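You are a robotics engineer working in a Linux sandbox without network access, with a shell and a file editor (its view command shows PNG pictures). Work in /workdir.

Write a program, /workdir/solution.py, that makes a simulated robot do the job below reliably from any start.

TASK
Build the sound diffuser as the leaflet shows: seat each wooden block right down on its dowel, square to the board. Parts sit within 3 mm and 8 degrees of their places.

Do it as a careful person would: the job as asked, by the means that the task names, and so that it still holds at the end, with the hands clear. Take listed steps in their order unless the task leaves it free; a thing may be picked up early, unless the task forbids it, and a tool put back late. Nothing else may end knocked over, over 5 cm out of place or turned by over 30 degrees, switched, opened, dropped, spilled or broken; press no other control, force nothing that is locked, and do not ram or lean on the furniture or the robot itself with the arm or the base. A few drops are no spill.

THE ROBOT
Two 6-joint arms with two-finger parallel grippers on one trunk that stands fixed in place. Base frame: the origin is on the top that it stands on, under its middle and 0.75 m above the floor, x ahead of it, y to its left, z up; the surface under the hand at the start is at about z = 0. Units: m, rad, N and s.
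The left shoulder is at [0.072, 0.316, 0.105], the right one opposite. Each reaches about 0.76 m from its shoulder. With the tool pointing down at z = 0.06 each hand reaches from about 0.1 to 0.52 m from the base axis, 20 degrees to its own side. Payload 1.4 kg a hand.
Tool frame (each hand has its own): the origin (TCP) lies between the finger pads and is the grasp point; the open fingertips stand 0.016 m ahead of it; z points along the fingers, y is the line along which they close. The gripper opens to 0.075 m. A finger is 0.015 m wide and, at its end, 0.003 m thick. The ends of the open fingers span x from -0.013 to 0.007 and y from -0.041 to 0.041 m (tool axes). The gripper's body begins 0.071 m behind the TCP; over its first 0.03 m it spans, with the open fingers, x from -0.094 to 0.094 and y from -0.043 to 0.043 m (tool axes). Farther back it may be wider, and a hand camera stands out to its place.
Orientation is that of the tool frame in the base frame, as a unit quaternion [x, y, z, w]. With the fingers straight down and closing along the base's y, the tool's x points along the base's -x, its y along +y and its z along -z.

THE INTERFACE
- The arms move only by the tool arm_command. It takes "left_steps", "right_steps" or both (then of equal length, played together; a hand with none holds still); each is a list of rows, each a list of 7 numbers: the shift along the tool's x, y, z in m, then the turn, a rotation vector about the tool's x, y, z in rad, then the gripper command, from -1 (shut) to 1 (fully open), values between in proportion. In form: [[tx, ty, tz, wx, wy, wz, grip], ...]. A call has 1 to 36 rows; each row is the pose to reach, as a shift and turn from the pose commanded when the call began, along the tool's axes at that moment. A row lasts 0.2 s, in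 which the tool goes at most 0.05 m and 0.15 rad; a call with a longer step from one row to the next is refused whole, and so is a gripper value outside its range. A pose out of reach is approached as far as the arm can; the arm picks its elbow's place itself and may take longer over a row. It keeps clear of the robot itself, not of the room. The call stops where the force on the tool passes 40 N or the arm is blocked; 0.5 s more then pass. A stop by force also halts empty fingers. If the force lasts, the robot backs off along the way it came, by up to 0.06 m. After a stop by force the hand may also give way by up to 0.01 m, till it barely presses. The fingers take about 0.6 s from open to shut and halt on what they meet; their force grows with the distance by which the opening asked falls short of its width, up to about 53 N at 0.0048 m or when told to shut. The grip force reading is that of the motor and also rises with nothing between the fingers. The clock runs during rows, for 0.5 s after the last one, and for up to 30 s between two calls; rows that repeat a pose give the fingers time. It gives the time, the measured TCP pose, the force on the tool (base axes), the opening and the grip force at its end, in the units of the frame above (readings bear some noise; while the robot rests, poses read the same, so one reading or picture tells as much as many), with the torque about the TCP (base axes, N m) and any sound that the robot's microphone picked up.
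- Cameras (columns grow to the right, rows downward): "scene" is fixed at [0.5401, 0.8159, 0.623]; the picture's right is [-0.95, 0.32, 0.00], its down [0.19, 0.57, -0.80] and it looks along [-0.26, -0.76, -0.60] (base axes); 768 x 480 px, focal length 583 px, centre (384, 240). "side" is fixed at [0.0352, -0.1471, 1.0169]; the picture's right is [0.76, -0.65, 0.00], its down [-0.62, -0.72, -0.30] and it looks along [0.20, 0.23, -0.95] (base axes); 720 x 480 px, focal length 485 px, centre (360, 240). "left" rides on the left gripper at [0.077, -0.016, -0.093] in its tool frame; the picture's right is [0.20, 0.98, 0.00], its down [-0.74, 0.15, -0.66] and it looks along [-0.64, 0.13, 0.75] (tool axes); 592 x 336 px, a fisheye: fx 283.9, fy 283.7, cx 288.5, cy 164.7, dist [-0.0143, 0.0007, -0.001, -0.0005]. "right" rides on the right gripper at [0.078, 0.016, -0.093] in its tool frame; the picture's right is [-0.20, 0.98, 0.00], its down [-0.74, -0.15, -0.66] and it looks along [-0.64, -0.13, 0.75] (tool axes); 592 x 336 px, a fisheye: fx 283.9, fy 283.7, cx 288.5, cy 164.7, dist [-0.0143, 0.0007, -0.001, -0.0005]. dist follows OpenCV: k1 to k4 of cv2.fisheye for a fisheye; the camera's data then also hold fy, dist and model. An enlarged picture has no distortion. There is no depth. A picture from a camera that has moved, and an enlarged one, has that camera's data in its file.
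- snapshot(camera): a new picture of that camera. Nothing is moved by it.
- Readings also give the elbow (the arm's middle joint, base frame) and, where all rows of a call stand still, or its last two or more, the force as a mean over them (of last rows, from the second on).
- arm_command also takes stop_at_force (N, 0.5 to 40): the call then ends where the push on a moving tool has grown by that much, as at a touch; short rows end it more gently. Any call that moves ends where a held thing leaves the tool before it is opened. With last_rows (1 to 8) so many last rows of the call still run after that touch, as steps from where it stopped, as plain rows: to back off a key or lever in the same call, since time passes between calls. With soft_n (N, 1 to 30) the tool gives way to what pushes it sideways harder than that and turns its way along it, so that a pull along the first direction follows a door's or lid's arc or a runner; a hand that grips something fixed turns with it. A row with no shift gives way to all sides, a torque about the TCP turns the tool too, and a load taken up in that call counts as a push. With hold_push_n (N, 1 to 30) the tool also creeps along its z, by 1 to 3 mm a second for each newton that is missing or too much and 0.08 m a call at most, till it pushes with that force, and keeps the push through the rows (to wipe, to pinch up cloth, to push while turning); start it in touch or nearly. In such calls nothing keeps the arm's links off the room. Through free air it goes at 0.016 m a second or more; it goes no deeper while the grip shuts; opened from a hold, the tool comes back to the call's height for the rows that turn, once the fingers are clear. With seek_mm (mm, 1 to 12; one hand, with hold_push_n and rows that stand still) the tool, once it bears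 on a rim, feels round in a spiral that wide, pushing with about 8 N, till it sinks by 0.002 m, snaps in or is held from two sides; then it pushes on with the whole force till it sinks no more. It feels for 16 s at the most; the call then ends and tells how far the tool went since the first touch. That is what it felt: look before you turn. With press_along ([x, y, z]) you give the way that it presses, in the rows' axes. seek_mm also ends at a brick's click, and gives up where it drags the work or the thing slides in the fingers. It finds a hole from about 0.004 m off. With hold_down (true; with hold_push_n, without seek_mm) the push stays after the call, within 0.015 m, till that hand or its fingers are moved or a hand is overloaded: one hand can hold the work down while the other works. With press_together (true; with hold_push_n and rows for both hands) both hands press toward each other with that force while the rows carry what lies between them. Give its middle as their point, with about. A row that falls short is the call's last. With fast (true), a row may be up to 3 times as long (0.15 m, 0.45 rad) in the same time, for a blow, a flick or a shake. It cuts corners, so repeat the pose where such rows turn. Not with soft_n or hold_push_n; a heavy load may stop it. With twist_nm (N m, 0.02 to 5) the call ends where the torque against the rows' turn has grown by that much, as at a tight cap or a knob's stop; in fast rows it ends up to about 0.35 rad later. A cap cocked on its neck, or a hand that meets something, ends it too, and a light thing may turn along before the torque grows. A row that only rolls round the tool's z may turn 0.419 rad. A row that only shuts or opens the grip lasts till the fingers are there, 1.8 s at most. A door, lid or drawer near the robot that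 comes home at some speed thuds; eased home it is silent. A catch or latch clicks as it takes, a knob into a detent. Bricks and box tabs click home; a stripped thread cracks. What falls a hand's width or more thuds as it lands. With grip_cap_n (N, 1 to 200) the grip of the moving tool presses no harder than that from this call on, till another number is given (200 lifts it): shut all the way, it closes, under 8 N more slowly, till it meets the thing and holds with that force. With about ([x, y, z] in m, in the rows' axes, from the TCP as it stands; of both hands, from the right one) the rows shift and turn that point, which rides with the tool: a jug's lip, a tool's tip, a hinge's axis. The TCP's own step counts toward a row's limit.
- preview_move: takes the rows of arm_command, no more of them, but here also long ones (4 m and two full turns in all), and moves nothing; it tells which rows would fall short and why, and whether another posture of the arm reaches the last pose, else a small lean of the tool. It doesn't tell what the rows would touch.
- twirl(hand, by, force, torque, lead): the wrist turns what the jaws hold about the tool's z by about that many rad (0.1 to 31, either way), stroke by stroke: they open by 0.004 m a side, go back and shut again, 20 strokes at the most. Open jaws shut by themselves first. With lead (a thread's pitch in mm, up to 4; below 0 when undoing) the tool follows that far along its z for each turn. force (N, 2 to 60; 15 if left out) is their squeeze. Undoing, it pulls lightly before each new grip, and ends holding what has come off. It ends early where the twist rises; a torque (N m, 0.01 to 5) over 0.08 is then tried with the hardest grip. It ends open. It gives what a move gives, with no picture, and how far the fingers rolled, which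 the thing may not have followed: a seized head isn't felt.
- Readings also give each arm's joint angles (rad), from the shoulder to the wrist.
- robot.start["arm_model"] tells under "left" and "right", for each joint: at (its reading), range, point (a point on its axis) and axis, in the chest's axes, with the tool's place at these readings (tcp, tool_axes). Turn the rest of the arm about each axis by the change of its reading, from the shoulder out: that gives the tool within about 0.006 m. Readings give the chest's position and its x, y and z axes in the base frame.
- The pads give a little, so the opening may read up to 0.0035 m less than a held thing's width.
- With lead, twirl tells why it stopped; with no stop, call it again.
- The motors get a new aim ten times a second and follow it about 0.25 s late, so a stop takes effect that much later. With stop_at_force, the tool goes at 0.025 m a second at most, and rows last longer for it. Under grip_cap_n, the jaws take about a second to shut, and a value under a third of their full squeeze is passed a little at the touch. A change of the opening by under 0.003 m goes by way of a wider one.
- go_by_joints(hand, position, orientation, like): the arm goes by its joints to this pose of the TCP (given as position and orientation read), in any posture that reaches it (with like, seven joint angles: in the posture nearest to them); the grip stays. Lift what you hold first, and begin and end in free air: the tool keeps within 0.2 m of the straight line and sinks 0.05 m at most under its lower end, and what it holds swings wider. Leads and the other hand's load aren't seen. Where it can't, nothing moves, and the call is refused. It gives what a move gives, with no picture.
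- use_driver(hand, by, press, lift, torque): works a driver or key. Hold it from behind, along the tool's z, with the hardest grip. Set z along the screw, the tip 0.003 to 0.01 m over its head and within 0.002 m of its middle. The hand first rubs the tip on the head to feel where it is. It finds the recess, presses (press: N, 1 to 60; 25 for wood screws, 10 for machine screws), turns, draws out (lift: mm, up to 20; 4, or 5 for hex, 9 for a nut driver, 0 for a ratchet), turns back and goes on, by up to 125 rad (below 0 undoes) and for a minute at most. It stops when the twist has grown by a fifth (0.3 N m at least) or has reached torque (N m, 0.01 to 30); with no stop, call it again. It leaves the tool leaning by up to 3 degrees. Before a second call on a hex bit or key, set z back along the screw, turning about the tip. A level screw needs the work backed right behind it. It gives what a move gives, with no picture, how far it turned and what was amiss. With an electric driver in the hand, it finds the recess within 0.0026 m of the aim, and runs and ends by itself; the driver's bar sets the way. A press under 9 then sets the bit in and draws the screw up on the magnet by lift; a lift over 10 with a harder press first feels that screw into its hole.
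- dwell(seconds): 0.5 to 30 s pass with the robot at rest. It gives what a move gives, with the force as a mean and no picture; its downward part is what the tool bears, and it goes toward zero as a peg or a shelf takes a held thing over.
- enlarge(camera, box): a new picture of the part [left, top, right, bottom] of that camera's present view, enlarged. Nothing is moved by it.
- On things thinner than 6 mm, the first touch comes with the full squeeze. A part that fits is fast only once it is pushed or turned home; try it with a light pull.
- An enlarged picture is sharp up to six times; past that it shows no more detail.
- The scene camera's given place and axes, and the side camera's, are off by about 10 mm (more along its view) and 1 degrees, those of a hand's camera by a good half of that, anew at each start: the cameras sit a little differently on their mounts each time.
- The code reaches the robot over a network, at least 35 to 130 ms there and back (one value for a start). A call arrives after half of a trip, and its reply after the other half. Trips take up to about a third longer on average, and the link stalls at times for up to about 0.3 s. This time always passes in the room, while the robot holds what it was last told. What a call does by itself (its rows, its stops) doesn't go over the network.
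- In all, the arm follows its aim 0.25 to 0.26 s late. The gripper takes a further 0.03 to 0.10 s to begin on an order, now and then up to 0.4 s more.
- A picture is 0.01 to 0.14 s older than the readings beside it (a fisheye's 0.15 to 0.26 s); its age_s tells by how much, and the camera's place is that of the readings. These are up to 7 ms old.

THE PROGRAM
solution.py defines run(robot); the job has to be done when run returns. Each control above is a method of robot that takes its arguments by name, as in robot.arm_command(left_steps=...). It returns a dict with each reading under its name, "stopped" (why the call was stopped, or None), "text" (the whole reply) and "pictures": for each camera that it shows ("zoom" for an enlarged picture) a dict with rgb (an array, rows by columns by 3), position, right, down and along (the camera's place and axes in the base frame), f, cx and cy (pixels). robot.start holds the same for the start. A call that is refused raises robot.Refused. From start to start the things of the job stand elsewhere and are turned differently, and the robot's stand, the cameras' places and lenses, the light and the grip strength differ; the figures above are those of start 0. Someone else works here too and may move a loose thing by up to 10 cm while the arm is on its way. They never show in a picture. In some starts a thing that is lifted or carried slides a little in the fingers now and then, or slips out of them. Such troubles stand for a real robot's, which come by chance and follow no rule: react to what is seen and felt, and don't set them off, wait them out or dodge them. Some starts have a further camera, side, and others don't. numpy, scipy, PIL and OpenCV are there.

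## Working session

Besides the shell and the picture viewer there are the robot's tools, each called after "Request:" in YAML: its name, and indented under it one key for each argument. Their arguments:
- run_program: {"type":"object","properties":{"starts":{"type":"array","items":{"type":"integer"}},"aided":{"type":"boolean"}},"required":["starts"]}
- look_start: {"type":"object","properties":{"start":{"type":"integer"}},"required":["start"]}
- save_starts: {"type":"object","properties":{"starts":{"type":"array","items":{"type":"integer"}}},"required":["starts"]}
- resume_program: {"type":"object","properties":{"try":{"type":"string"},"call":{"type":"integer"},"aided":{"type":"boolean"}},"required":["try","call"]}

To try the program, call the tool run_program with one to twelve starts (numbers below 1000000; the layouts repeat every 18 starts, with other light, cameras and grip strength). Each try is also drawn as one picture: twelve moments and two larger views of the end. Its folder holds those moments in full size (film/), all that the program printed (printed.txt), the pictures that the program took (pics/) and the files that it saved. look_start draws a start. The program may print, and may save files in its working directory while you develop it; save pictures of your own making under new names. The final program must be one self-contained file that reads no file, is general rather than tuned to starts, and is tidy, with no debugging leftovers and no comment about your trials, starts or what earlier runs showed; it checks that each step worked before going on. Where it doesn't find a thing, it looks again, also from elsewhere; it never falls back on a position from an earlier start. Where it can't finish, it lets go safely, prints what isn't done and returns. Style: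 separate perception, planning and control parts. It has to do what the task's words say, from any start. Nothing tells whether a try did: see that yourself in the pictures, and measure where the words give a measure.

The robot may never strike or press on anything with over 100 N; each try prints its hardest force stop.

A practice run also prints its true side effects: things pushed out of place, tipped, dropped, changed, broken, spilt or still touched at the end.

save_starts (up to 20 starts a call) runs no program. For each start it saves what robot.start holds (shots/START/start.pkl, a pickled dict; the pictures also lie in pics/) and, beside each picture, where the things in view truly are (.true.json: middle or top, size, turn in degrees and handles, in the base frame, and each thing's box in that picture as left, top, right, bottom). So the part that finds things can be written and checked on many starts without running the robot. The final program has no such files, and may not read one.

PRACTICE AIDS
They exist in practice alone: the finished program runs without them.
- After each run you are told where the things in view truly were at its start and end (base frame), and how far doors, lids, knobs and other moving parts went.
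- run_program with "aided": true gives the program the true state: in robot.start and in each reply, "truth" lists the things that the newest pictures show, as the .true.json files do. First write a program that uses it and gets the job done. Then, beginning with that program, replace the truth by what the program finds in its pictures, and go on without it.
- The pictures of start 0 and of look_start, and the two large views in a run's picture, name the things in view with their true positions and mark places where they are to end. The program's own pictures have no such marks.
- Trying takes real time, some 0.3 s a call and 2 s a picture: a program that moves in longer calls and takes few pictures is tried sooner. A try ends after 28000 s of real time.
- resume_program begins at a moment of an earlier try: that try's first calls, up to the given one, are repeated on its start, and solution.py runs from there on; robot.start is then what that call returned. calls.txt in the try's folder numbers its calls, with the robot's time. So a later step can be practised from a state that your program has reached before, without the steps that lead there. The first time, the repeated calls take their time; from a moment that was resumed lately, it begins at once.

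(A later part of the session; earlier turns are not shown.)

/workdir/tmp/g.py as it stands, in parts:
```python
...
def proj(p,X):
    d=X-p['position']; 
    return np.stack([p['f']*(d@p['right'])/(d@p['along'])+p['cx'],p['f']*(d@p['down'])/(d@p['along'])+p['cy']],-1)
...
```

Request:
run_program:
  starts: [2,21,40,59,78,105]
  aided: true

```text
start 2: the program ran to its end; ended at 94 s after 84 calls; force stops 0; side effects: none; picture: runs/006_start2/film.png
truly, at the start (base frame, m): short wooden block middle [0.217, -0.221, 0.015], turned 116.0 degrees; short wooden block middle [0.169, 0.149, 0.015], turned -89.0 degrees; short wooden block middle [0.236, 0.155, 0.015], turned -106.0 degrees; medium wooden block middle [0.399, -0.214, 0.028], turned -115.0 degrees; medium wooden block middle [0.337, 0.262, 0.028], turned 78.0 degrees; medium wooden block middle [0.449, -0.326, 0.028], turned -101.0 degrees; long wooden block middle [0.174, -0.11, 0.04], turned 23.0 degrees; long wooden block middle [0.455, 0.121, 0.04], turned -117.0 degrees; long wooden block middle [0.338, -0.295, 0.04], turned -34.0 degrees; long wooden block middle [0.343, 0.179, 0.04], turned -76.0 degrees; longest wooden block middle [0.518, 0.21, 0.053], turned -69.0 degrees; longest wooden block middle [0.409, 0.26, 0.053], turned -60.0 degrees; longest wooden block middle [0.468, -0.225, 0.053], turned -177.0 degrees; body sleeve middle [0.45, -0.395, 0.032], turned -90.0 degrees; trim ring middle [0.31, -0.395, 0.005], turned -90.0 degrees; head grille middle [0.41, -0.485, 0.035], turned -90.0 degrees
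truly, at the end (base frame, m): short wooden block middle [0.217, -0.221, 0.015], turned 116.0 degrees; short wooden block middle [0.169, 0.149, 0.015], turned -89.0 degrees; short wooden block middle [0.236, 0.155, 0.015], turned -106.0 degrees; medium wooden block middle [0.399, -0.214, 0.028], turned -115.0 degrees; medium wooden block middle [0.337, 0.262, 0.028], turned 78.0 degrees; medium wooden block middle [0.449, -0.326, 0.028], turned -101.0 degrees; long wooden block middle [0.174, -0.11, 0.04], turned 23.0 degrees; long wooden block middle [0.455, 0.121, 0.04], turned -117.0 degrees; long wooden block middle [0.338, -0.295, 0.04], turned -34.0 degrees; long wooden block middle [0.343, 0.179, 0.04], turned -76.0 degrees; longest wooden block middle [0.518, 0.21, 0.053], turned -69.0 degrees; longest wooden block middle [0.409, 0.26, 0.053], turned -60.0 degrees; longest wooden block middle [0.468, -0.225, 0.053], turned -177.0 degrees; transformer can middle [0.28, -0.485, 0.015], turned -90.0 degrees; trim ring middle [0.31, -0.395, 0.005], turned -90.0 degrees; red tape gun middle [0.164, 0.654, 0.029], turned 10.0 degrees
left [ 0.281 -0.088  0.226] err [3.8 3.9 0.3] None
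left [0.25 0.3  0.23] err [-3.1  0.3 -4. ] None
left [0.2  0.47 0.23] err [ 3.1 -2.8 -0.4] None
right [ 0.337 -0.049  0.254] err [-0.2  1.9  6. ] None
right [0.356 0.024 0.197] err [ 3.9 -0.3 -1. ] None

start 21: the program ran to its end; ended at 98 s after 84 calls; force stops 0; side effects: none; picture: runs/006_start21/film.png
truly, at the start (base frame, m): short wooden block middle [0.093, -0.067, 0.015], turned 169.0 degrees; short wooden block middle [0.163, 0.278, 0.015], turned -161.0 degrees; short wooden block middle [0.203, 0.142, 0.015], turned -59.0 degrees; medium wooden block middle [0.329, -0.123, 0.028], turned 9.0 degrees; medium wooden block middle [0.294, 0.433, 0.028], turned -36.0 degrees; medium wooden block middle [0.437, -0.192, 0.028], turned -30.0 degrees; long wooden block middle [0.128, 0.069, 0.04], turned -67.0 degrees; long wooden block middle [0.432, 0.261, 0.04], turned -96.0 degrees; long wooden block middle [0.363, -0.205, 0.04], turned -53.0 degrees; long wooden block middle [0.327, 0.277, 0.04], turned -107.0 degrees; longest wooden block middle [0.523, 0.308, 0.053], turned -45.0 degrees; longest wooden block middle [0.433, 0.359, 0.053], turned -60.0 degrees; longest wooden block middle [0.45, -0.084, 0.053], turned 20.0 degrees; body sleeve middle [0.45, -0.295, 0.032], turned -90.0 degrees; head grille middle [0.41, -0.385, 0.035], turned -90.0 degrees; trim ring middle [0.31, -0.295, 0.005], turned -90.0 degrees
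truly, at the end (base frame, m): short wooden block middle [0.093, -0.067, 0.015], turned 169.0 degrees; short wooden block middle [0.163, 0.278, 0.015], turned -161.0 degrees; short wooden block middle [0.203, 0.142, 0.015], turned -59.0 degrees; medium wooden block middle [0.329, -0.123, 0.028], turned 9.0 degrees; medium wooden block middle [0.294, 0.433, 0.028], turned -36.0 degrees; medium wooden block middle [0.437, -0.192, 0.028], turned -30.0 degrees; long wooden block middle [0.128, 0.069, 0.04], turned -67.0 degrees; long wooden block middle [0.432, 0.261, 0.04], turned -96.0 degrees; long wooden block middle [0.363, -0.205, 0.04], turned -53.0 degrees; long wooden block middle [0.327, 0.277, 0.04], turned -107.0 degrees; longest wooden block middle [0.523, 0.308, 0.053], turned -45.0 degrees; longest wooden block middle [0.433, 0.359, 0.053], turned -60.0 degrees; longest wooden block middle [0.45, -0.084, 0.053], turned 20.0 degrees; transformer can middle [0.28, -0.385, 0.015], turned -90.0 degrees; microphone chassis on its stand middle [0.38, -0.52, 0.056], turned -90.0 degrees; head grille middle [0.41, -0.385, 0.035], turned -90.0 degrees
left [0.195 0.228 0.17 ] err [ 2.7 -4.3 -1.1] None
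right [0.337 0.051 0.254] err [-1.   1.3  4.1] None
right [0.211 0.067 0.201] err [ 0.9  4.6 -0.4] None
right [ 0.321 -0.072  0.237] err [-1.5 -4.7  1.7] None

start 40: the program ran to its end; ended at 98 s after 84 calls; force stops 0; side effects: none; picture: runs/006_start40/film.png
truly, at the start (base frame, m): short wooden block middle [0.081, -0.089, 0.015], turned 59.0 degrees; short wooden block middle [0.225, 0.313, 0.015], turned -103.0 degrees; short wooden block middle [0.159, 0.213, 0.015], turned -93.0 degrees; medium wooden block middle [0.324, -0.084, 0.028], turned -107.0 degrees; medium wooden block middle [0.406, 0.422, 0.028], turned -44.0 degrees; medium wooden block middle [0.394, -0.169, 0.028], turned -106.0 degrees; long wooden block middle [0.183, -0.04, 0.04], turned 28.0 degrees; long wooden block middle [0.415, 0.238, 0.04], turned -97.0 degrees; long wooden block middle [0.323, -0.219, 0.04], turned -116.0 degrees; long wooden block middle [0.225, 0.164, 0.04], turned -116.0 degrees; longest wooden block middle [0.493, 0.257, 0.053], turned -87.0 degrees; longest wooden block middle [0.342, 0.351, 0.053], turned -65.0 degrees; longest wooden block middle [0.424, -0.095, 0.053], turned -71.0 degrees; body sleeve middle [0.45, -0.295, 0.032], turned -90.0 degrees; head grille middle [0.41, -0.385, 0.035], turned -90.0 degrees; trim ring middle [0.31, -0.295, 0.005], turned -90.0 degrees
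truly, at the end (base frame, m): short wooden block middle [0.081, -0.089, 0.015], turned 59.0 degrees; short wooden block middle [0.225, 0.313, 0.015], turned -103.0 degrees; short wooden block middle [0.159, 0.213, 0.015], turned -93.0 degrees; medium wooden block middle [0.324, -0.084, 0.028], turned -107.0 degrees; medium wooden block middle [0.406, 0.422, 0.028], turned -44.0 degrees; medium wooden block middle [0.394, -0.169, 0.028], turned -106.0 degrees; long wooden block middle [0.183, -0.04, 0.04], turned 28.0 degrees; long wooden block middle [0.415, 0.238, 0.04], turned -97.0 degrees; long wooden block middle [0.323, -0.219, 0.04], turned -116.0 degrees; long wooden block middle [0.225, 0.164, 0.04], turned -116.0 degrees; longest wooden block middle [0.493, 0.257, 0.053], turned -87.0 degrees; longest wooden block middle [0.342, 0.351, 0.053], turned -65.0 degrees; longest wooden block middle [0.424, -0.095, 0.053], turned -71.0 degrees; transformer can middle [0.28, -0.385, 0.015], turned -90.0 degrees; microphone chassis on its stand middle [0.38, -0.52, 0.056], turned -90.0 degrees; head grille middle [0.41, -0.385, 0.035], turned -90.0 degrees
left [0.282 0.228 0.199] err [ 4.  -1.  -0.3] None
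right [0.337 0.051 0.254] err [-1.   3.7  4.1] None

start 59: the program ran to its end; ended at 102 s after 84 calls; force stops 0; side effects: none; picture: runs/006_start59/film.png
truly, at the start (base frame, m): short wooden block middle [0.176, -0.185, 0.015], turned -52.0 degrees; short wooden block middle [0.164, 0.315, 0.015], turned -107.0 degrees; short wooden block middle [0.204, 0.177, 0.015], turned 177.0 degrees; medium wooden block middle [0.279, -0.068, 0.028], turned -50.0 degrees; medium wooden block middle [0.372, 0.312, 0.028], turned -91.0 degrees; medium wooden block middle [0.481, -0.204, 0.028], turned -100.0 degrees; long wooden block middle [0.139, -0.023, 0.04], turned 13.0 degrees; long wooden block middle [0.426, 0.222, 0.04], turned -67.0 degrees; long wooden block middle [0.287, -0.174, 0.04], turned 10.0 degrees; long wooden block middle [0.335, 0.22, 0.04], turned -72.0 degrees; longest wooden block middle [0.494, 0.24, 0.053], turned 71.0 degrees; longest wooden block middle [0.434, 0.339, 0.053], turned 176.0 degrees; longest wooden block middle [0.462, -0.068, 0.053], turned 13.0 degrees; body sleeve middle [0.45, -0.295, 0.032], turned -90.0 degrees; head grille middle [0.41, -0.385, 0.035], turned -90.0 degrees; trim ring middle [0.31, -0.295, 0.005], turned -90.0 degrees
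truly, at the end (base frame, m): short wooden block middle [0.176, -0.185, 0.015], turned -52.0 degrees; short wooden block middle [0.164, 0.315, 0.015], turned -107.0 degrees; short wooden block middle [0.204, 0.177, 0.015], turned 177.0 degrees; medium wooden block middle [0.279, -0.068, 0.028], turned -50.0 degrees; medium wooden block middle [0.372, 0.312, 0.028], turned -91.0 degrees; medium wooden block middle [0.481, -0.204, 0.028], turned -100.0 degrees; long wooden block middle [0.139, -0.023, 0.04], turned 13.0 degrees; long wooden block middle [0.426, 0.222, 0.04], turned -67.0 degrees; long wooden block middle [0.287, -0.174, 0.04], turned 10.0 degrees; long wooden block middle [0.335, 0.22, 0.04], turned -72.0 degrees; longest wooden block middle [0.494, 0.24, 0.053], turned 71.0 degrees; longest wooden block middle [0.434, 0.339, 0.053], turned 176.0 degrees; longest wooden block middle [0.462, -0.068, 0.053], turned 13.0 degrees; transformer can middle [0.28, -0.385, 0.015], turned -90.0 degrees; microphone chassis on its stand middle [0.38, -0.52, 0.056], turned -90.0 degrees; head grille middle [0.41, -0.385, 0.035], turned -90.0 degrees
left [0.25 0.3  0.23] err [ 4.8 -1.2  1.6] None
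right [0.211 0.067 0.201] err [3.3 2.4 1. ] None

start 78: the program ran to its end; ended at 100 s after 84 calls; force stops 0; side effects: none; picture: runs/006_start78/film.png
truly, at the start (base frame, m): short wooden block middle [0.22, -0.229, 0.015], turned 64.0 degrees; short wooden block middle [0.305, 0.386, 0.015], turned -13.0 degrees; short wooden block middle [0.159, 0.159, 0.015], turned -109.0 degrees; medium wooden block middle [0.346, -0.082, 0.028], turned -80.0 degrees; medium wooden block middle [0.264, 0.319, 0.028], turned -68.0 degrees; medium wooden block middle [0.434, -0.201, 0.028], turned -87.0 degrees; long wooden block middle [0.221, -0.057, 0.04], turned 151.0 degrees; long wooden block middle [0.408, 0.239, 0.04], turned -131.0 degrees; long wooden block middle [0.346, -0.166, 0.04], turned -59.0 degrees; long wooden block middle [0.314, 0.252, 0.04], turned -80.0 degrees; longest wooden block middle [0.486, 0.254, 0.053], turned -98.0 degrees; longest wooden block middle [0.412, 0.353, 0.053], turned -92.0 degrees; longest wooden block middle [0.451, -0.092, 0.053], turned -100.0 degrees; body sleeve middle [0.45, -0.295, 0.032], turned -90.0 degrees; head grille middle [0.41, -0.385, 0.035], turned -90.0 degrees; trim ring middle [0.31, -0.295, 0.005], turned -90.0 degrees
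truly, at the end (base frame, m): short wooden block middle [0.22, -0.229, 0.015], turned 64.0 degrees; short wooden block middle [0.305, 0.386, 0.015], turned -13.0 degrees; short wooden block middle [0.159, 0.159, 0.015], turned -109.0 degrees; medium wooden block middle [0.346, -0.082, 0.028], turned -80.0 degrees; medium wooden block middle [0.264, 0.319, 0.028], turned -68.0 degrees; medium wooden block middle [0.434, -0.201, 0.028], turned -87.0 degrees; long wooden block middle [0.221, -0.057, 0.04], turned 151.0 degrees; long wooden block middle [0.408, 0.239, 0.04], turned -131.0 degrees; long wooden block middle [0.346, -0.166, 0.04], turned -59.0 degrees; long wooden block middle [0.314, 0.252, 0.04], turned -80.0 degrees; longest wooden block middle [0.486, 0.254, 0.053], turned -98.0 degrees; longest wooden block middle [0.412, 0.353, 0.053], turned -92.0 degrees; longest wooden block middle [0.451, -0.092, 0.053], turned -100.0 degrees; transformer can middle [0.28, -0.385, 0.015], turned -90.0 degrees; microphone chassis on its stand middle [0.38, -0.52, 0.056], turned -90.0 degrees; head grille middle [0.41, -0.385, 0.035], turned -90.0 degrees
right [0.337 0.051 0.254] err [-3.3  2.1  1.4] None

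start 105: the program ran to its end; ended at 99 s after 84 calls; force stops 0; side effects: none; picture: runs/006_start105/film.png
truly, at the start (base frame, m): short wooden block middle [0.242, -0.391, 0.015], turned -155.0 degrees; short wooden block middle [0.128, 0.088, 0.015], turned -49.0 degrees; short wooden block middle [0.286, 0.055, 0.015], turned -107.0 degrees; medium wooden block middle [0.296, -0.282, 0.028], turned -86.0 degrees; medium wooden block middle [0.319, 0.257, 0.028], turned -59.0 degrees; medium wooden block middle [0.35, -0.422, 0.028], turned -70.0 degrees; long wooden block middle [0.206, -0.232, 0.04], turned 13.0 degrees; long wooden block middle [0.403, 0.067, 0.04], turned -93.0 degrees; long wooden block middle [0.335, -0.352, 0.04], turned -74.0 degrees; long wooden block middle [0.199, -0.024, 0.04], turned -107.0 degrees; longest wooden block middle [0.493, 0.083, 0.053], turned 71.0 degrees; longest wooden block middle [0.422, 0.165, 0.053], turned -118.0 degrees; longest wooden block middle [0.414, -0.287, 0.053], turned 42.0 degrees; diffuser back board middle [0.37, -0.12, 0.017], turned -90.0 degrees; body sleeve middle [0.45, -0.495, 0.032], turned -90.0 degrees; trim ring middle [0.31, -0.495, 0.005], turned -90.0 degrees
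truly, at the end (base frame, m): short wooden block middle [0.242, -0.391, 0.015], turned -155.0 degrees; short wooden block middle [0.128, 0.088, 0.015], turned -49.0 degrees; short wooden block middle [0.286, 0.055, 0.015], turned -107.0 degrees; medium wooden block middle [0.296, -0.282, 0.028], turned -86.0 degrees; medium wooden block middle [0.319, 0.257, 0.028], turned -59.0 degrees; medium wooden block middle [0.35, -0.422, 0.028], turned -70.0 degrees; long wooden block middle [0.206, -0.232, 0.04], turned 13.0 degrees; long wooden block middle [0.403, 0.067, 0.04], turned -93.0 degrees; long wooden block middle [0.335, -0.352, 0.04], turned -74.0 degrees; long wooden block middle [0.199, -0.024, 0.04], turned -107.0 degrees; longest wooden block middle [0.493, 0.083, 0.053], turned 71.0 degrees; longest wooden block middle [0.422, 0.165, 0.053], turned -118.0 degrees; longest wooden block middle [0.414, -0.287, 0.053], turned 42.0 degrees; red tape gun middle [0.164, 0.554, 0.029], turned 10.0 degrees; trim ring middle [0.31, -0.495, 0.005], turned -90.0 degrees; transformer can middle [0.28, -0.585, 0.015], turned -90.0 degrees
left [ 0.354 -0.058  0.183] err [-1.6 -3.4  1.9] None
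left [ 0.248 -0.155  0.227] err [-2.2  3.3 -2.3] None
left [0.2  0.47 0.23] err [ 1.4 -3.8 -1.1] None
right [ 0.254 -0.139  0.263] err [-2.8  3.   2.8] None
right [ 0.362 -0.128  0.227] err [-0.4 -4.2 -1.6] None
right [ 0.253 -0.32   0.181] err [ 2.2 -3.5 -2. ] None
right [ 0.198 -0.309  0.215] err [ 1.3 -5.7 -2.7] None
right [ 0.327 -0.03   0.172] err [-5.9  1.9  3. ] None
right [ 0.218 -0.306  0.169] err [5.7 2.2 2.2] None
```

```bash
cd /workdir; ls runs; du -sh runs; df -h . | tail -1
```

```text
002_start1
003_start2
004_start2
005_start2
006_start105
006_start2
006_start21
006_start40
006_start59
006_start78
531M	runs
/dev/vda        252G  2.0G   80G   3% /
```

```bash
cd /workdir; cat > tmp/m4.py <<'E'
import pickle,numpy as np,cv2
ims=[];im2=[]
for n in (21,40,105):
    s,log=pickle.load(open(f'runs/006_start{n}/log.pkl','rb'))
    ims.append(cv2.resize([l for l in log if l['cam']=='scene' and l['tag']=='board'][0]['pic']['rgb'],(592,370)))
    im2.append([l for l in log if l['tag']=='mid'][{21:1,40:5,105:2}[n]]['pic']['rgb'])
cv2.imwrite('tmp/a.png',np.vstack([np.hstack(ims),np.hstack(im2)])[...,::-1])
E
python3 tmp/m4.py
```

```text
(no output)
```

View /workdir/tmp/a.png

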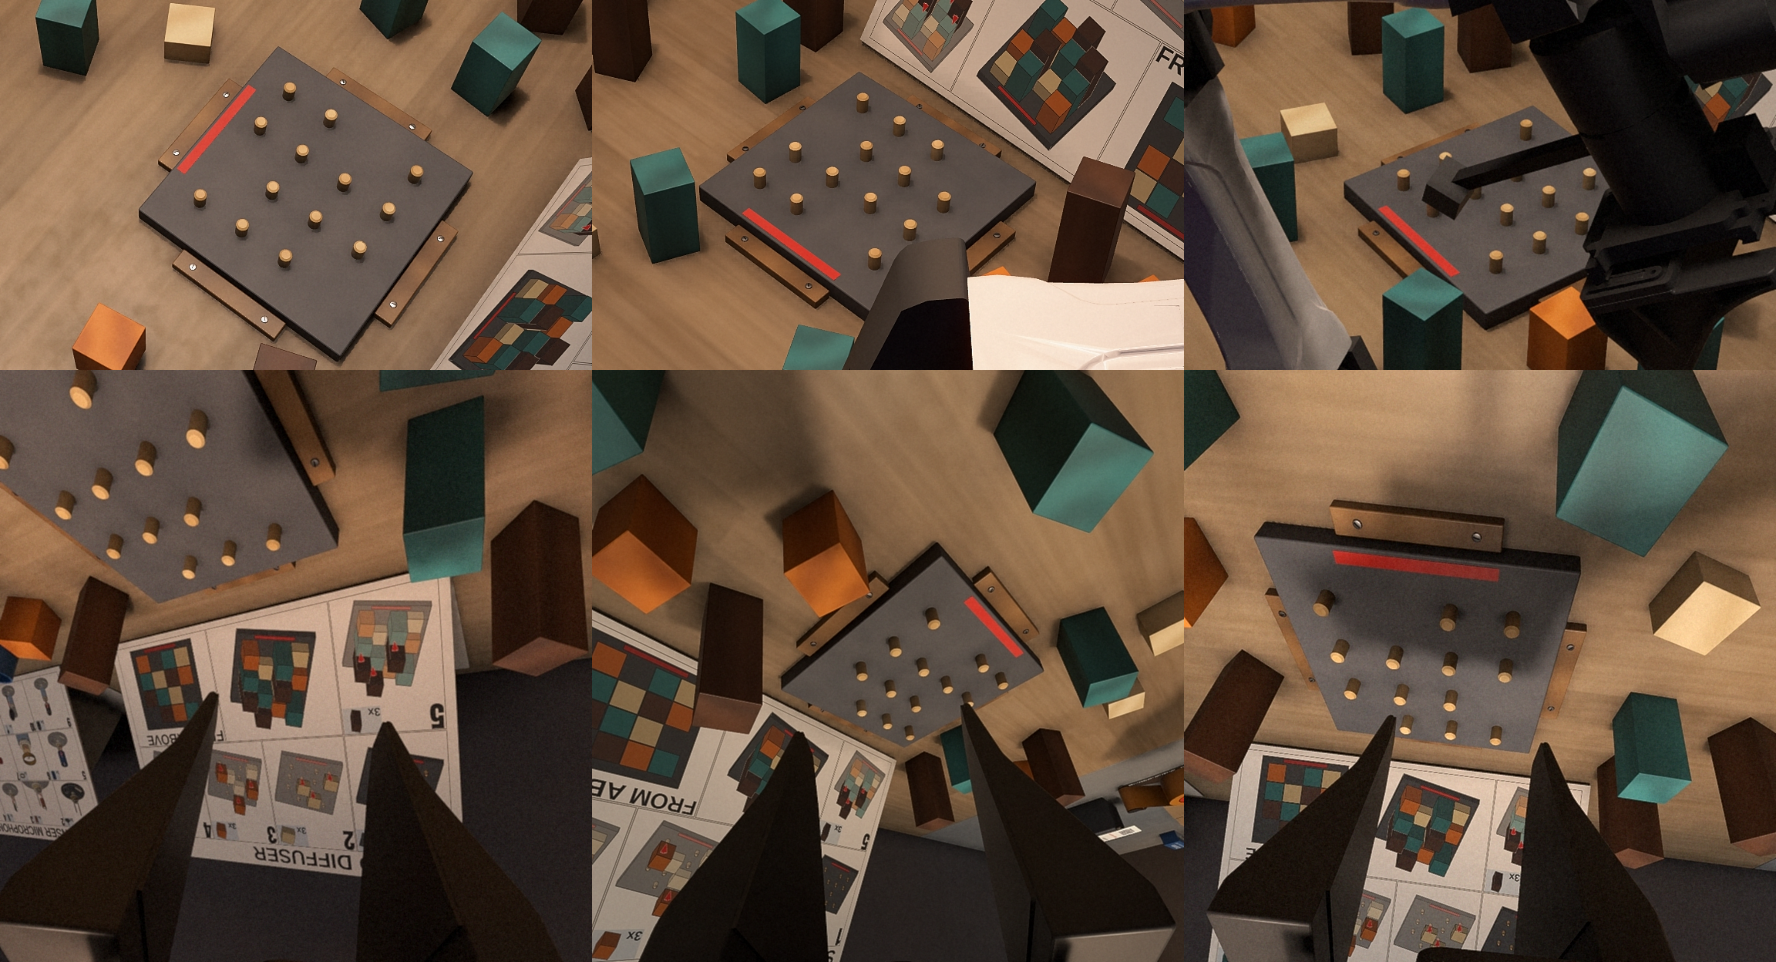

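```bash
cd /workdir; mkdir -p parts; cat > parts/00_head.py <<'E'
"""Builds the sound diffuser of the leaflet: thirteen wooden blocks, each seated on its dowel.

The parts of this file, in order: what is known beforehand, geometry, perception, planning,
control and the job itself. Lengths are in metres and poses are 4 x 4 matrices. The "room" frame
is the base frame as the cameras see it, tied to the board.
"""
import itertools

import cv2
import numpy as np
from scipy.spatial.transform import Rotation

# ======================================================================================
# The kit and the robot
# ======================================================================================

WIDTH = 0.040
LENGTHS = {"short": 0.030, "medium": 0.055, "long": 0.080, "longest": 0.105}  # the leaflet's order
PLAN = (("long", "medium", "longest", None),  # the leaflet's view from above, red strip at the bottom
        (None, "short", "long", "longest"),
        ("medium", "longest", "short", "long"),
        ("short", "long", None, "medium"))
PITCH = 0.042
BOARD_SIDE, BOARD_TOP = 0.196, 0.018
DOWEL_RADIUS, DOWEL_TOP, DOWEL_CHAMFER = 0.005, 0.034, 0.0012
STRIP = (-0.094, -0.084, -0.05, 0.05)  # x from, to, y from, to on the board
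BEVEL = 0.0006
CELLS = {(i, j): np.array([(1.5 - i) * PITCH, (1.5 - j) * PITCH])
         for i in range(4) for j in range(4) if PLAN[i][j]}

SIDES = {"left": 1.0, "right": -1.0}
FULL_OPENING = 0.075
TIP = 0.016  # how far the fingertips stand ahead of the TCP

E
cat > parts/10_geometry.py <<'E'

# ======================================================================================
# Geometry
# ======================================================================================

UP = np.array([0.0, 0.0, 1.0])


def turn(vector):
    return Rotation.from_rotvec(np.asarray(vector, float)).as_matrix()


def turn_of(matrix):
    return Rotation.from_matrix(matrix[..., :3, :3]).as_rotvec()


def frame(rotation=np.eye(3), position=(0, 0, 0)):
    pose = np.eye(4)
    pose[:3, :3], pose[:3, 3] = rotation, position
    return pose


def upright(position, yaw=0.0):
    return frame(turn(UP * yaw), position)


def inverse(pose):
    return frame(pose[:3, :3].T, -pose[:3, :3].T @ pose[:3, 3])


def carry(pose, points):
    """Points given in a frame, expressed in that frame's parent."""
    return np.asarray(points) @ pose[:3, :3].T + pose[:3, 3]


def nudged(pose, twist):
    """The pose shifted, and turned about its own origin, along the parent's axes."""
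    return frame(turn(twist[3:]) @ pose[:3, :3], pose[:3, 3] + twist[:3])


def shifted(pose, shift):
    return frame(pose[:3, :3], pose[:3, 3] + shift)


def twist_between(start, end):
    return np.r_[end[:3, 3] - start[:3, 3], turn_of(end[:3, :3] @ start[:3, :3].T)]


def between(start, end, shares):
    """Poses along the straight way from one pose to another."""
    twist = twist_between(start, end)
    shares = np.asarray(shares, float)[:, None]
    poses = np.tile(np.eye(4), (len(shares), 1, 1))
    poses[:, :3, :3] = turn(shares * twist[3:]) @ start[:3, :3]
    poses[:, :3, 3] = start[:3, 3] + shares * twist[:3]
    return poses


def unit(vectors):
    return vectors / np.maximum(np.linalg.norm(vectors, axis=-1, keepdims=True), 1e-12)


def norm(vector):
    return float(np.linalg.norm(vector))


def yaw_of(pose):
    return float(np.arctan2(pose[1, 0], pose[0, 0]))


def lean_of(pose):
    return float(np.arccos(np.clip(pose[2, 2], -1, 1)))


def off_square(angle):
    """An angle's distance from the nearest quarter turn."""
    return (angle + np.pi / 4) % (np.pi / 2) - np.pi / 4

E
cat > parts/20_edges.py <<'E'

# ======================================================================================
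# Perception: pictures, shapes, and fitting the one to the other
# ======================================================================================


class View:
    """An undistorted picture with its camera: `given` as the robot reports it, `pose` as fitted."""

    def __init__(self, picture):
        self.rgb = np.asarray(picture["rgb"], np.float32)
        self.smooth = cv2.GaussianBlur(self.rgb, (0, 0), 0.6)
        self.size = np.array(self.rgb.shape[1::-1])
        self.f = picture["f"]
        self.centre = np.array([picture["cx"], picture["cy"]]) - 0.5
        u, _, v = np.linalg.svd(np.column_stack([picture[k] for k in ("right", "down", "along")]))
        self.given = frame(u @ v, picture["position"])
        self.pose = self.given.copy()
        self.masked = np.zeros(self.rgb.shape[:2], bool)
        self.colours = None

    @property
    def eye(self):
        return self.pose[:3, 3]

    def local(self, points):
        return (points - self.eye) @ self.pose[:3, :3]

    def pixels(self, local):
        depth = local[..., 2:]
        return np.where(depth > 0.01, self.f * local[..., :2] / np.maximum(depth, 0.01) + self.centre, -1e4)

    def project(self, points):
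        return self.pixels(self.local(points))

    def shows(self, pixels, border=3):
        inside = ((pixels >= border) & (pixels <= self.size - 1 - border)).all(-1)
        at = np.clip(np.rint(pixels), 0, self.size - 1).astype(int)
        return inside & ~self.masked[at[..., 1], at[..., 0]]

    def mask(self, points, grow):
        """Leave out the part of the picture that the hull of these points (camera frame) covers."""
        hull = cv2.convexHull(np.rint(self.pixels(points[points[:, 2] > 0.011])).astype(np.int32))
        image = np.zeros(self.masked.shape, np.uint8)
        cv2.fillConvexPoly(image, hull, 1)
        cv2.polylines(image, [hull], True, 1, max(1, int(2 * grow)))
        self.masked |= image > 0


def sample(image, pixels):
    """Values of an image between its pixels, for an array of places of any shape."""
    flat = pixels.reshape(-1, 2).astype(np.float32)
    grid = np.zeros((len(flat) // 1024 + 1, 1024, 2), np.float32)
    grid.reshape(-1, 2)[:len(flat)] = flat
    layers = image.reshape(*image.shape[:2], -1)
    values = [cv2.remap(np.ascontiguousarray(layers[..., k:k + 4]), grid, None, cv2.INTER_LINEAR,
                        borderMode=cv2.BORDER_REPLICATE).reshape(grid.shape[0] * 1024, -1)
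              for k in range(0, layers.shape[2], 4)]
    return np.hstack(values)[:len(flat)].reshape(pixels.shape[:-1] + image.shape[2:])


def box_outline(half, eye, pixel, bevel=BEVEL):
    """Points on the edges of a box that face the eye, the edges' directions, and the way outward
    (zero where both faces show). `pixel` is the angle between two points."""
    points, tangents, outward = [], [], []
    axes = np.eye(3)
    for along, s, t in itertools.product(range(3), (-1, 1), (-1, 1)):
        a, b = (along + 1) % 3, (along + 2) % 3
        facing = int(s * eye[a] > half[a]) + int(t * eye[b] > half[b])
        if not facing:
            continue
        middle = s * (half[a] - bevel) * axes[a] + t * (half[b] - bevel) * axes[b]
        ends = unit(middle + np.outer((-1, 1), half[along] * axes[along]) - eye)
        count = int(np.clip(norm(ends[0] - ends[1]) / pixel, 2, 28))
        way = unit(s * axes[a] + t * axes[b])
        if facing == 1:
            side = unit(np.cross(axes[along], eye - middle))
            way = side * np.sign(side @ way)
        steps = ((np.arange(count) + 0.5) / count * 2 - 1) * (half[along] - 0.0015)
        points.append(middle + bevel * way + np.outer(steps, axes[along]))
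        tangents.append(np.tile(axes[along], (count, 1)))
        outward.append(np.tile(way * (facing == 1), (count, 1)))
    if not points:
        return np.zeros((3, 0, 3))
    return np.stack([np.vstack(points), np.vstack(tangents), np.vstack(outward)])


def behind_box(pose, half, eye, points):
    """Which points the box hides from the eye."""
    start = (eye - pose[:3, 3]) @ pose[:3, :3]
    rays = (points - eye) @ pose[:3, :3]
    rays = np.where(np.abs(rays) < 1e-9, 1e-9, rays)
    near, far = (-half - start) / rays, (half - start) / rays
    enter, leave = np.minimum(near, far).max(-1), np.maximum(near, far).min(-1)
    return (enter < leave) & (enter < 1) & (leave > 0)


class Block:
    """A wooden block. Its frame lies in its middle, with z away from the hole."""

    def __init__(self, kind, pose):
        self.kind, self.pose = kind, pose
        self.length = LENGTHS[kind]
        self.half = np.array([WIDTH, WIDTH, self.length]) / 2
        self.cell = None

    def outline(self, eye, pixel):
        return box_outline(self.half, eye, pixel)

    def hides(self, eye, points, grow=0.0):
        return behind_box(self.pose, self.half + grow, eye, points)

    @property
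    def top(self):
        return carry(self.pose, UP * self.length / 2)

    @property
    def foot(self):
        return carry(self.pose, -UP * self.length / 2)


class Board:
    """The back board. Its frame lies on the table under its middle, with x away from the red strip."""

    def __init__(self, pose):
        self.pose = pose
        self.half = np.array([BOARD_SIDE, BOARD_SIDE, BOARD_TOP]) / 2

    def outline(self, eye, pixel):
        lift = UP * BOARD_TOP / 2
        slab = box_outline(self.half, eye - lift, 1.5 * pixel)
        slab[0] += lift
        parts = [slab[:, slab[0, :, 2] > 0.6 * BOARD_TOP]]
        x0, x1, y0, y1 = STRIP
        parts += [np.array([[[x, y, BOARD_TOP]], [[0, 1, 0]], [[out, 0, 0]]])
                  for x, out in ((x0, -1), (x1, 1)) for y in np.linspace(y0 + 0.004, y1 - 0.004, 9)]
        parts += [np.array([[[x, y, BOARD_TOP]], [[1, 0, 0]], [[0, out, 0]]])
                  for y, out in ((y0, -1), (y1, 1)) for x in np.linspace(x0 + 0.003, x1 - 0.003, 3)]
        parts += [self.dowel_outline(place, eye) for place in CELLS.values()]
        edges = np.concatenate(parts, axis=1)
        hidden = np.zeros(edges.shape[1], bool)
        for place in CELLS.values():
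            other = np.linalg.norm(edges[0, :, :2] - place, axis=1) > 2 * DOWEL_RADIUS
            half = np.array([DOWEL_RADIUS, DOWEL_RADIUS, DOWEL_TOP / 2]) + 0.0005
            hidden |= other & behind_box(upright([*place, DOWEL_TOP / 2]), half, eye, edges[0])
        return edges[:, ~hidden]

    @staticmethod
    def dowel_outline(place, eye):
        toward = eye - [*place, DOWEL_TOP]
        rise = np.arctan2(toward[2], norm(toward[:2]))
        angles = np.arctan2(toward[1], toward[0]) + np.radians([90, 90, -90, -90, 150, 180, 210, -30, 0, 30])
        out = np.column_stack([np.cos(angles), np.sin(angles), np.zeros(10)])
        shoulder = DOWEL_TOP - DOWEL_CHAMFER
        heights = np.array([shoulder - 0.002, shoulder - 0.007] * 2 + [shoulder] * 6)
        points = [*place, 0] + DOWEL_RADIUS * out + np.outer(heights, UP)
        if rise < np.pi / 4:
            points[4:7] += DOWEL_CHAMFER * (UP - out[4:7])
        tangents = np.cross(UP, out)
        tangents[:4] = UP
        if rise > 1.2:
            points[:4, 2], tangents[:4] = shoulder, np.cross(UP, out[:4])
        out[7:] = 0
        return np.stack([points, tangents, out])

    def hides(self, eye, points, grow=0.0):
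        return behind_box(self.pose @ upright(UP * BOARD_TOP / 2), self.half - 0.0005, eye, points)

    def seat(self, cell, length):
        """The pose of a block of this length that sits right down on the cell's dowel."""
        return self.pose @ upright([*CELLS[cell], BOARD_TOP + length / 2])


class Edges:
    """The edges that some bodies should show in a view, as points that ride with the bodies."""

    def __init__(self, view, bodies, others=(), spacing=6.0):
        self.view, self.bodies = view, list(bodies)
        parts, owners = [np.zeros((3, 0, 3))], [np.zeros(0, int)]
        for index, body in enumerate(self.bodies):
            parts.append(body.outline(carry(inverse(body.pose), view.eye), spacing / view.f))
            owners.append(np.full(parts[-1].shape[1], index))
        self.parts, self.owner = np.concatenate(parts, axis=1), np.concatenate(owners)
        self.total = np.bincount(self.owner, minlength=len(self.bodies))
        points = self.placed()[0]
        keep = view.shows(view.project(points))
        for index, body in enumerate(self.bodies + list(others)):
            keep &= ~(body.hides(view.eye, points, 0.0007) & (self.owner != index))
        self.parts, self.owner = self.parts[:, keep], self.owner[keep]

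    def placed(self):
        poses = np.array([body.pose for body in self.bodies]).reshape(-1, 4, 4)[self.owner]
        parts = np.einsum("nij,knj->kni", poses[:, :3, :3], self.parts)
        parts[0] += poses[:, :3, 3]
        return parts

    def seen(self):
        """The points in the room and in the picture, and the edges' normals in the picture."""
        points, tangents, outward = self.placed()
        pixels = self.view.project(points)
        along = unit(self.view.project(points + 1e-4 * tangents) - pixels)
        normals = along[:, ::-1] * [1, -1]
        flip = ((self.view.project(points + 1e-4 * outward) - pixels) * normals).sum(1) < 0
        return points, pixels, np.where(flip[:, None], -normals, normals)

    def search(self, reach, keep=3):
        """Look across every edge for the sharpest changes of colour, `reach` pixels to each side."""
        _, pixels, self.normals = self.seen()
        offsets = np.arange(-reach - 2, reach + 2.01, 0.5)
        line = pixels[:, None] + offsets[:, None] * self.normals[:, None]
        along = self.normals[:, None, ::-1] * [1, -1]
        profile = sum(sample(self.view.smooth, line + k * along) for k in (-1.5, 0, 1.5)) / 3
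        step = np.linalg.norm(profile[:, 2:] - profile[:, :-2], axis=-1)
        level = np.linalg.norm(profile[:, 1:-1], axis=-1)
        before, here, after = step[:, :-2], step[:, 1:-1], step[:, 2:]
        strength = here / (2.0 + 0.022 * level[:, 1:-1])
        strength *= (here >= before) & (here > after) & (strength > 1) & (np.abs(offsets[2:-2]) <= reach)
        strength *= here > 0.6 * cv2.dilate(here, np.ones((1, 11), np.uint8))
        place = offsets[2:-2] + 0.25 * (before - after) / np.minimum(before - 2 * here + after, -1e-6)
        best = np.argsort(-strength, axis=1)[:, :keep]
        self.found = np.take_along_axis(place, best, 1) + (pixels * self.normals).sum(1)[:, None]
        self.strength = np.take_along_axis(strength, best, 1)

    def misses(self, scale):
        """For each point: how far the likeliest edge found lies from it, and how much that counts."""
        points = self.placed()[0]
        gaps = self.found - (self.view.project(points) * self.normals).sum(1)[:, None]
        weights = np.minimum(self.strength / 3, 1) / (1 + (gaps / scale) ** 2) ** 2
        rows, best = np.arange(len(gaps)), weights.argmax(1)
        return points, gaps[rows, best], weights[rows, best]

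    def slopes(self, points):
        """Pixels across the edge for each metre that a point moves."""
        local = self.view.local(points)
        depth = np.maximum(local[:, 2:], 0.01)
        inward = -(self.normals * local[:, :2]).sum(1, keepdims=True) / depth
        return np.hstack([self.normals, inward]) * self.view.f / depth @ self.view.pose[:3, :3].T

    def support(self, body=None, tolerance=1.3):
        """How many points were looked for, and the share of them with an edge where it should be."""
        mine = np.ones(len(self.owner), bool) if body is None else self.owner == self.bodies.index(body)
        if not mine.any():
            return 0, 0.0
        _, gaps, weights = self.misses(tolerance)
        return int(mine.sum()), float(((np.abs(gaps) < tolerance) & (weights > 0))[mine].mean())


def fit(view, bodies, free, others=(), reaches=(8, 4, 2.5)):
    """Move the free things, bodies or the view itself, until the bodies' edges lie on the picture's.

    `free` maps each such thing to the six spreads (shift, turn) of what is believed about its pose.
    Returns the edges at the end, with `spread`, the remaining uncertainty of each free thing.
    """
    things = list(free)
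    believed = [thing.pose.copy() for thing in things]
    stiffness = 1 / np.concatenate([free[thing] for thing in things]) ** 2
    for reach in reaches:
        edges = Edges(view, bodies, others)
        system = np.diag(stiffness)
        if not len(edges.owner):
            break
        edges.search(reach)
        for scale in np.maximum(reach * np.array([0.8, 0.6, 0.45, 0.35, 0.3]), 0.8):
            points, gaps, weights = edges.misses(scale)
            slopes = edges.slopes(points)
            columns = []
            for thing in things:
                sign = -1.0 if thing is view else (edges.owner == edges.bodies.index(thing))[:, None]
                columns.append(sign * np.hstack([slopes, np.cross(points - thing.pose[:3, 3], slopes)]))
            jacobian = np.hstack(columns)
            weighted = jacobian.T * (weights / (0.5 + 0.25 * scale) ** 2)
            drift = np.concatenate([twist_between(b, thing.pose) for b, thing in zip(believed, things)])
            system = weighted @ jacobian + np.diag(stiffness)
            step = np.linalg.solve(system, weighted @ gaps - stiffness * drift)
            for thing, twist in zip(things, step.reshape(-1, 6)):
                thing.pose = nudged(thing.pose, twist)
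    edges.spread = dict(zip(things, np.sqrt(np.diag(np.linalg.inv(system))).reshape(-1, 6)))
    return edges


def spreads(shift, angle):
    """Six spreads from metres and degrees, each a number or one number an axis."""
    return np.r_[np.ones(3) * shift, np.radians(np.ones(3) * angle)]

E
cat > dev/lib.py <<'E'
import glob,sys,pickle,json,os,time
_src=''.join(open(f).read() for f in sorted(glob.glob('/workdir/parts/*.py')))
open('/workdir/tmp/_all.py','w').write(_src)
exec(compile(_src,'/workdir/tmp/_all.py','exec'))
np.set_printoptions(precision=3,suppress=True,linewidth=200)
YB=[.18,-.02,-.02,.08,.08,.08,.08,.18,.13,.13,.08,.08,.08,.03,.08,-.12,.08,-.02]
def truth_of(n):
    i=n%18; seen={}
    for c in ['side','scene','left','right']:
        for t in json.load(open(f'/workdir/shots/{i}/pics/000_{c}.true.json'))['things']:
            if 'wooden' in t['name']: seen[tuple(t['centre'])]=t
    bl=[Block(t['name'].split()[0],upright([*t['centre'][:2],t['size'][2]/2],np.radians(t['yaw']))) for t in seen.values()]
    return Board(upright([.32 if i==13 else .37,YB[i],0])),bl
def draw(view,edges,k=1,gamma=.7):
    im=(255*(view.rgb[...,::-1]/255)**gamma).astype(np.uint8)
    im=cv2.resize(im,None,fx=k,fy=k,interpolation=cv2.INTER_CUBIC)
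    for e in (edges if isinstance(edges,list) else [edges]):
        if not len(e.owner): continue
        px=e.seen()[1]
        ok=np.ones(len(px),bool)
        if hasattr(e,'found'):
            _,g,w=e.misses(1.3); ok=(abs(g)<1.3)&(w>0)
        for p,o in zip(px,ok): cv2.circle(im,tuple(np.rint(((p+.5)*k-.5)*8).astype(int).tolist()),8,(0,255,0) if o else (255,0,255),-1,cv2.LINE_AA,3)
    return im
def sheet(ims,n,path='/workdir/tmp/a.png',size=None):
    h=max(i.shape[0] for i in ims); w=max(i.shape[1] for i in ims)
    out=np.zeros((-(-len(ims)//n)*h,n*w,3),np.uint8)
    for k,i in enumerate(ims): out[k//n*h:k//n*h+i.shape[0],k%n*w:k%n*w+i.shape[1]]=i
    if size: out=cv2.resize(out,None,fx=size,fy=size,interpolation=cv2.INTER_AREA)
    cv2.imwrite(path,out)
E
cat > tmp/boot.py <<'E'
import sys; sys.path.insert(0,'dev')
from lib import *
def coarse(view,bodies,span):
    best=None
    for sp,st,sig in ((span,span/8,None),(span/5,span/24,None)):
        e=Edges(view,bodies,spacing=10); pts,px,nr=e.seen()
        sig=max(1,view.f*st*.6)
        L=np.log(view.smooth+15)
        gx=cv2.Sobel(L,-1,1,0)/8; gy=cv2.Sobel(L,-1,0,1)/8
        a=(gx*gx-gy*gy).sum(-1); b=(2*gx*gy).sum(-1); m=np.hypot(a,b)+1e-9; s=np.minimum(np.sqrt(m),.08)/m
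        F=cv2.GaussianBlur(np.dstack([a*s,b*s]),(0,0),sig)
        d=np.stack([nr[:,0]**2-nr[:,1]**2,2*nr[:,0]*nr[:,1]],-1)
        g=np.arange(-sp,sp+1e-6,st); W=np.array(list(itertools.product(g,g,g[::2])))
        loc=view.local(pts)
        sc=np.concatenate([(sample(F,view.pixels(np.einsum('nj,kji->kni',loc,turn(w))))*d).sum((1,2)) for w in np.array_split(W,8)])
        view.pose=view.pose@frame(turn(W[sc.argmax()]))
out={}
for n in (2,21,40,59,78,105):
    s,log=pickle.load(open(f'runs/006_start{n}/log.pkl','rb'))
    board,blocks=truth_of(n); ims=[]; res=[]
    for l in log:
        v=View(l['pic']); hand=l['cam'] in SIDES
        coarse(v,[board]+blocks,.12 if hand else .04)
        e=fit(v,[board]+blocks,{v:spreads(.02,3)},reaches=(12,8,6,4,2.5))
        res.append((v.pose,e.support()))
        ims.append(draw(v,e))
    print(n,np.array([r[1][1] for r in res]).round(2))
    out[n]=res
    if n==21: sheet([ims[i] for i in (0,1,4,8,12,26)],3)
pickle.dump(out,open('tmp/boot.pkl','wb'))
E
time python3 tmp/boot.py
```

```text
2 [0.55 0.53 0.92 0.89 0.88 0.9  0.9  0.91 0.93 0.93 0.9  0.94 0.92 0.92 0.85 0.87 0.92 0.91 0.89 0.91 0.9  0.85 0.9  0.93 0.91 0.88 0.72 0.89 0.88 0.89 0.88 0.9  0.91 0.92 0.89 0.91 0.93 0.93 0.97
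 0.88 0.83 0.87 0.88 0.79]
21 [0.94 0.93 0.92 0.89 0.88 0.84 0.9  0.84 0.85 0.9  0.9  0.88 0.88 0.93 0.91 0.85 0.89 0.93 0.92 0.91 0.88 0.84 0.84 0.92 0.86 0.85 0.88 0.85 0.83 0.89 0.91 0.84 0.88 0.85 0.92 0.84 0.88 0.88 0.85
 0.87 0.77 0.85 0.8  0.77]
40 [0.78 0.73 0.91 0.92 0.89 0.88 0.88 0.88 0.92 0.91 0.91 0.86 0.89 0.96 0.92 0.86 0.87 0.89 0.87 0.92 0.89 0.83 0.89 0.94 0.9  0.84 0.84 0.87 0.84 0.91 0.94 0.86 0.88 0.88 0.92 0.85 0.88 0.86 0.78
 0.8  0.74 0.88 0.82 0.74]
59 [0.7  0.64 0.9  0.91 0.89 0.87 0.88 0.82 0.84 0.89 0.88 0.9  0.88 0.88 0.88 0.83 0.88 0.92 0.91 0.91 0.9  0.8  0.87 0.94 0.91 0.85 0.92 0.88 0.83 0.93 0.91 0.9  0.88 0.88 0.94 0.89 0.92 0.89 0.86
 0.86 0.79 0.9  0.85 0.78]
78 [0.91 0.94 0.94 0.9  0.95 0.9  0.88 0.85 0.88 0.9  0.91 0.92 0.94 0.94 0.92 0.87 0.87 0.92 0.9  0.93 0.89 0.82 0.9  0.95 0.87 0.88 0.87 0.84 0.79 0.89 0.91 0.88 0.87 0.89 0.89 0.83 0.86 0.89 0.79
 0.85 0.77 0.85 0.85 0.79]
105 [0.73 0.73 0.93 0.89 0.9  0.88 0.91 0.93 0.87 0.9  0.88 0.92 0.92 0.91 0.91 0.91 0.83 0.92 0.88 0.91 0.89 0.92 0.86 0.89 0.85 0.85 0.9  0.93 0.91 0.91 0.9  0.85 0.88 0.93 0.84 0.88 0.88 0.85 0.8
 0.89 0.87 0.9  0.89 0.8 ]
real	0m56.608s
user	0m56.690s
sys	0m0.891s
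```

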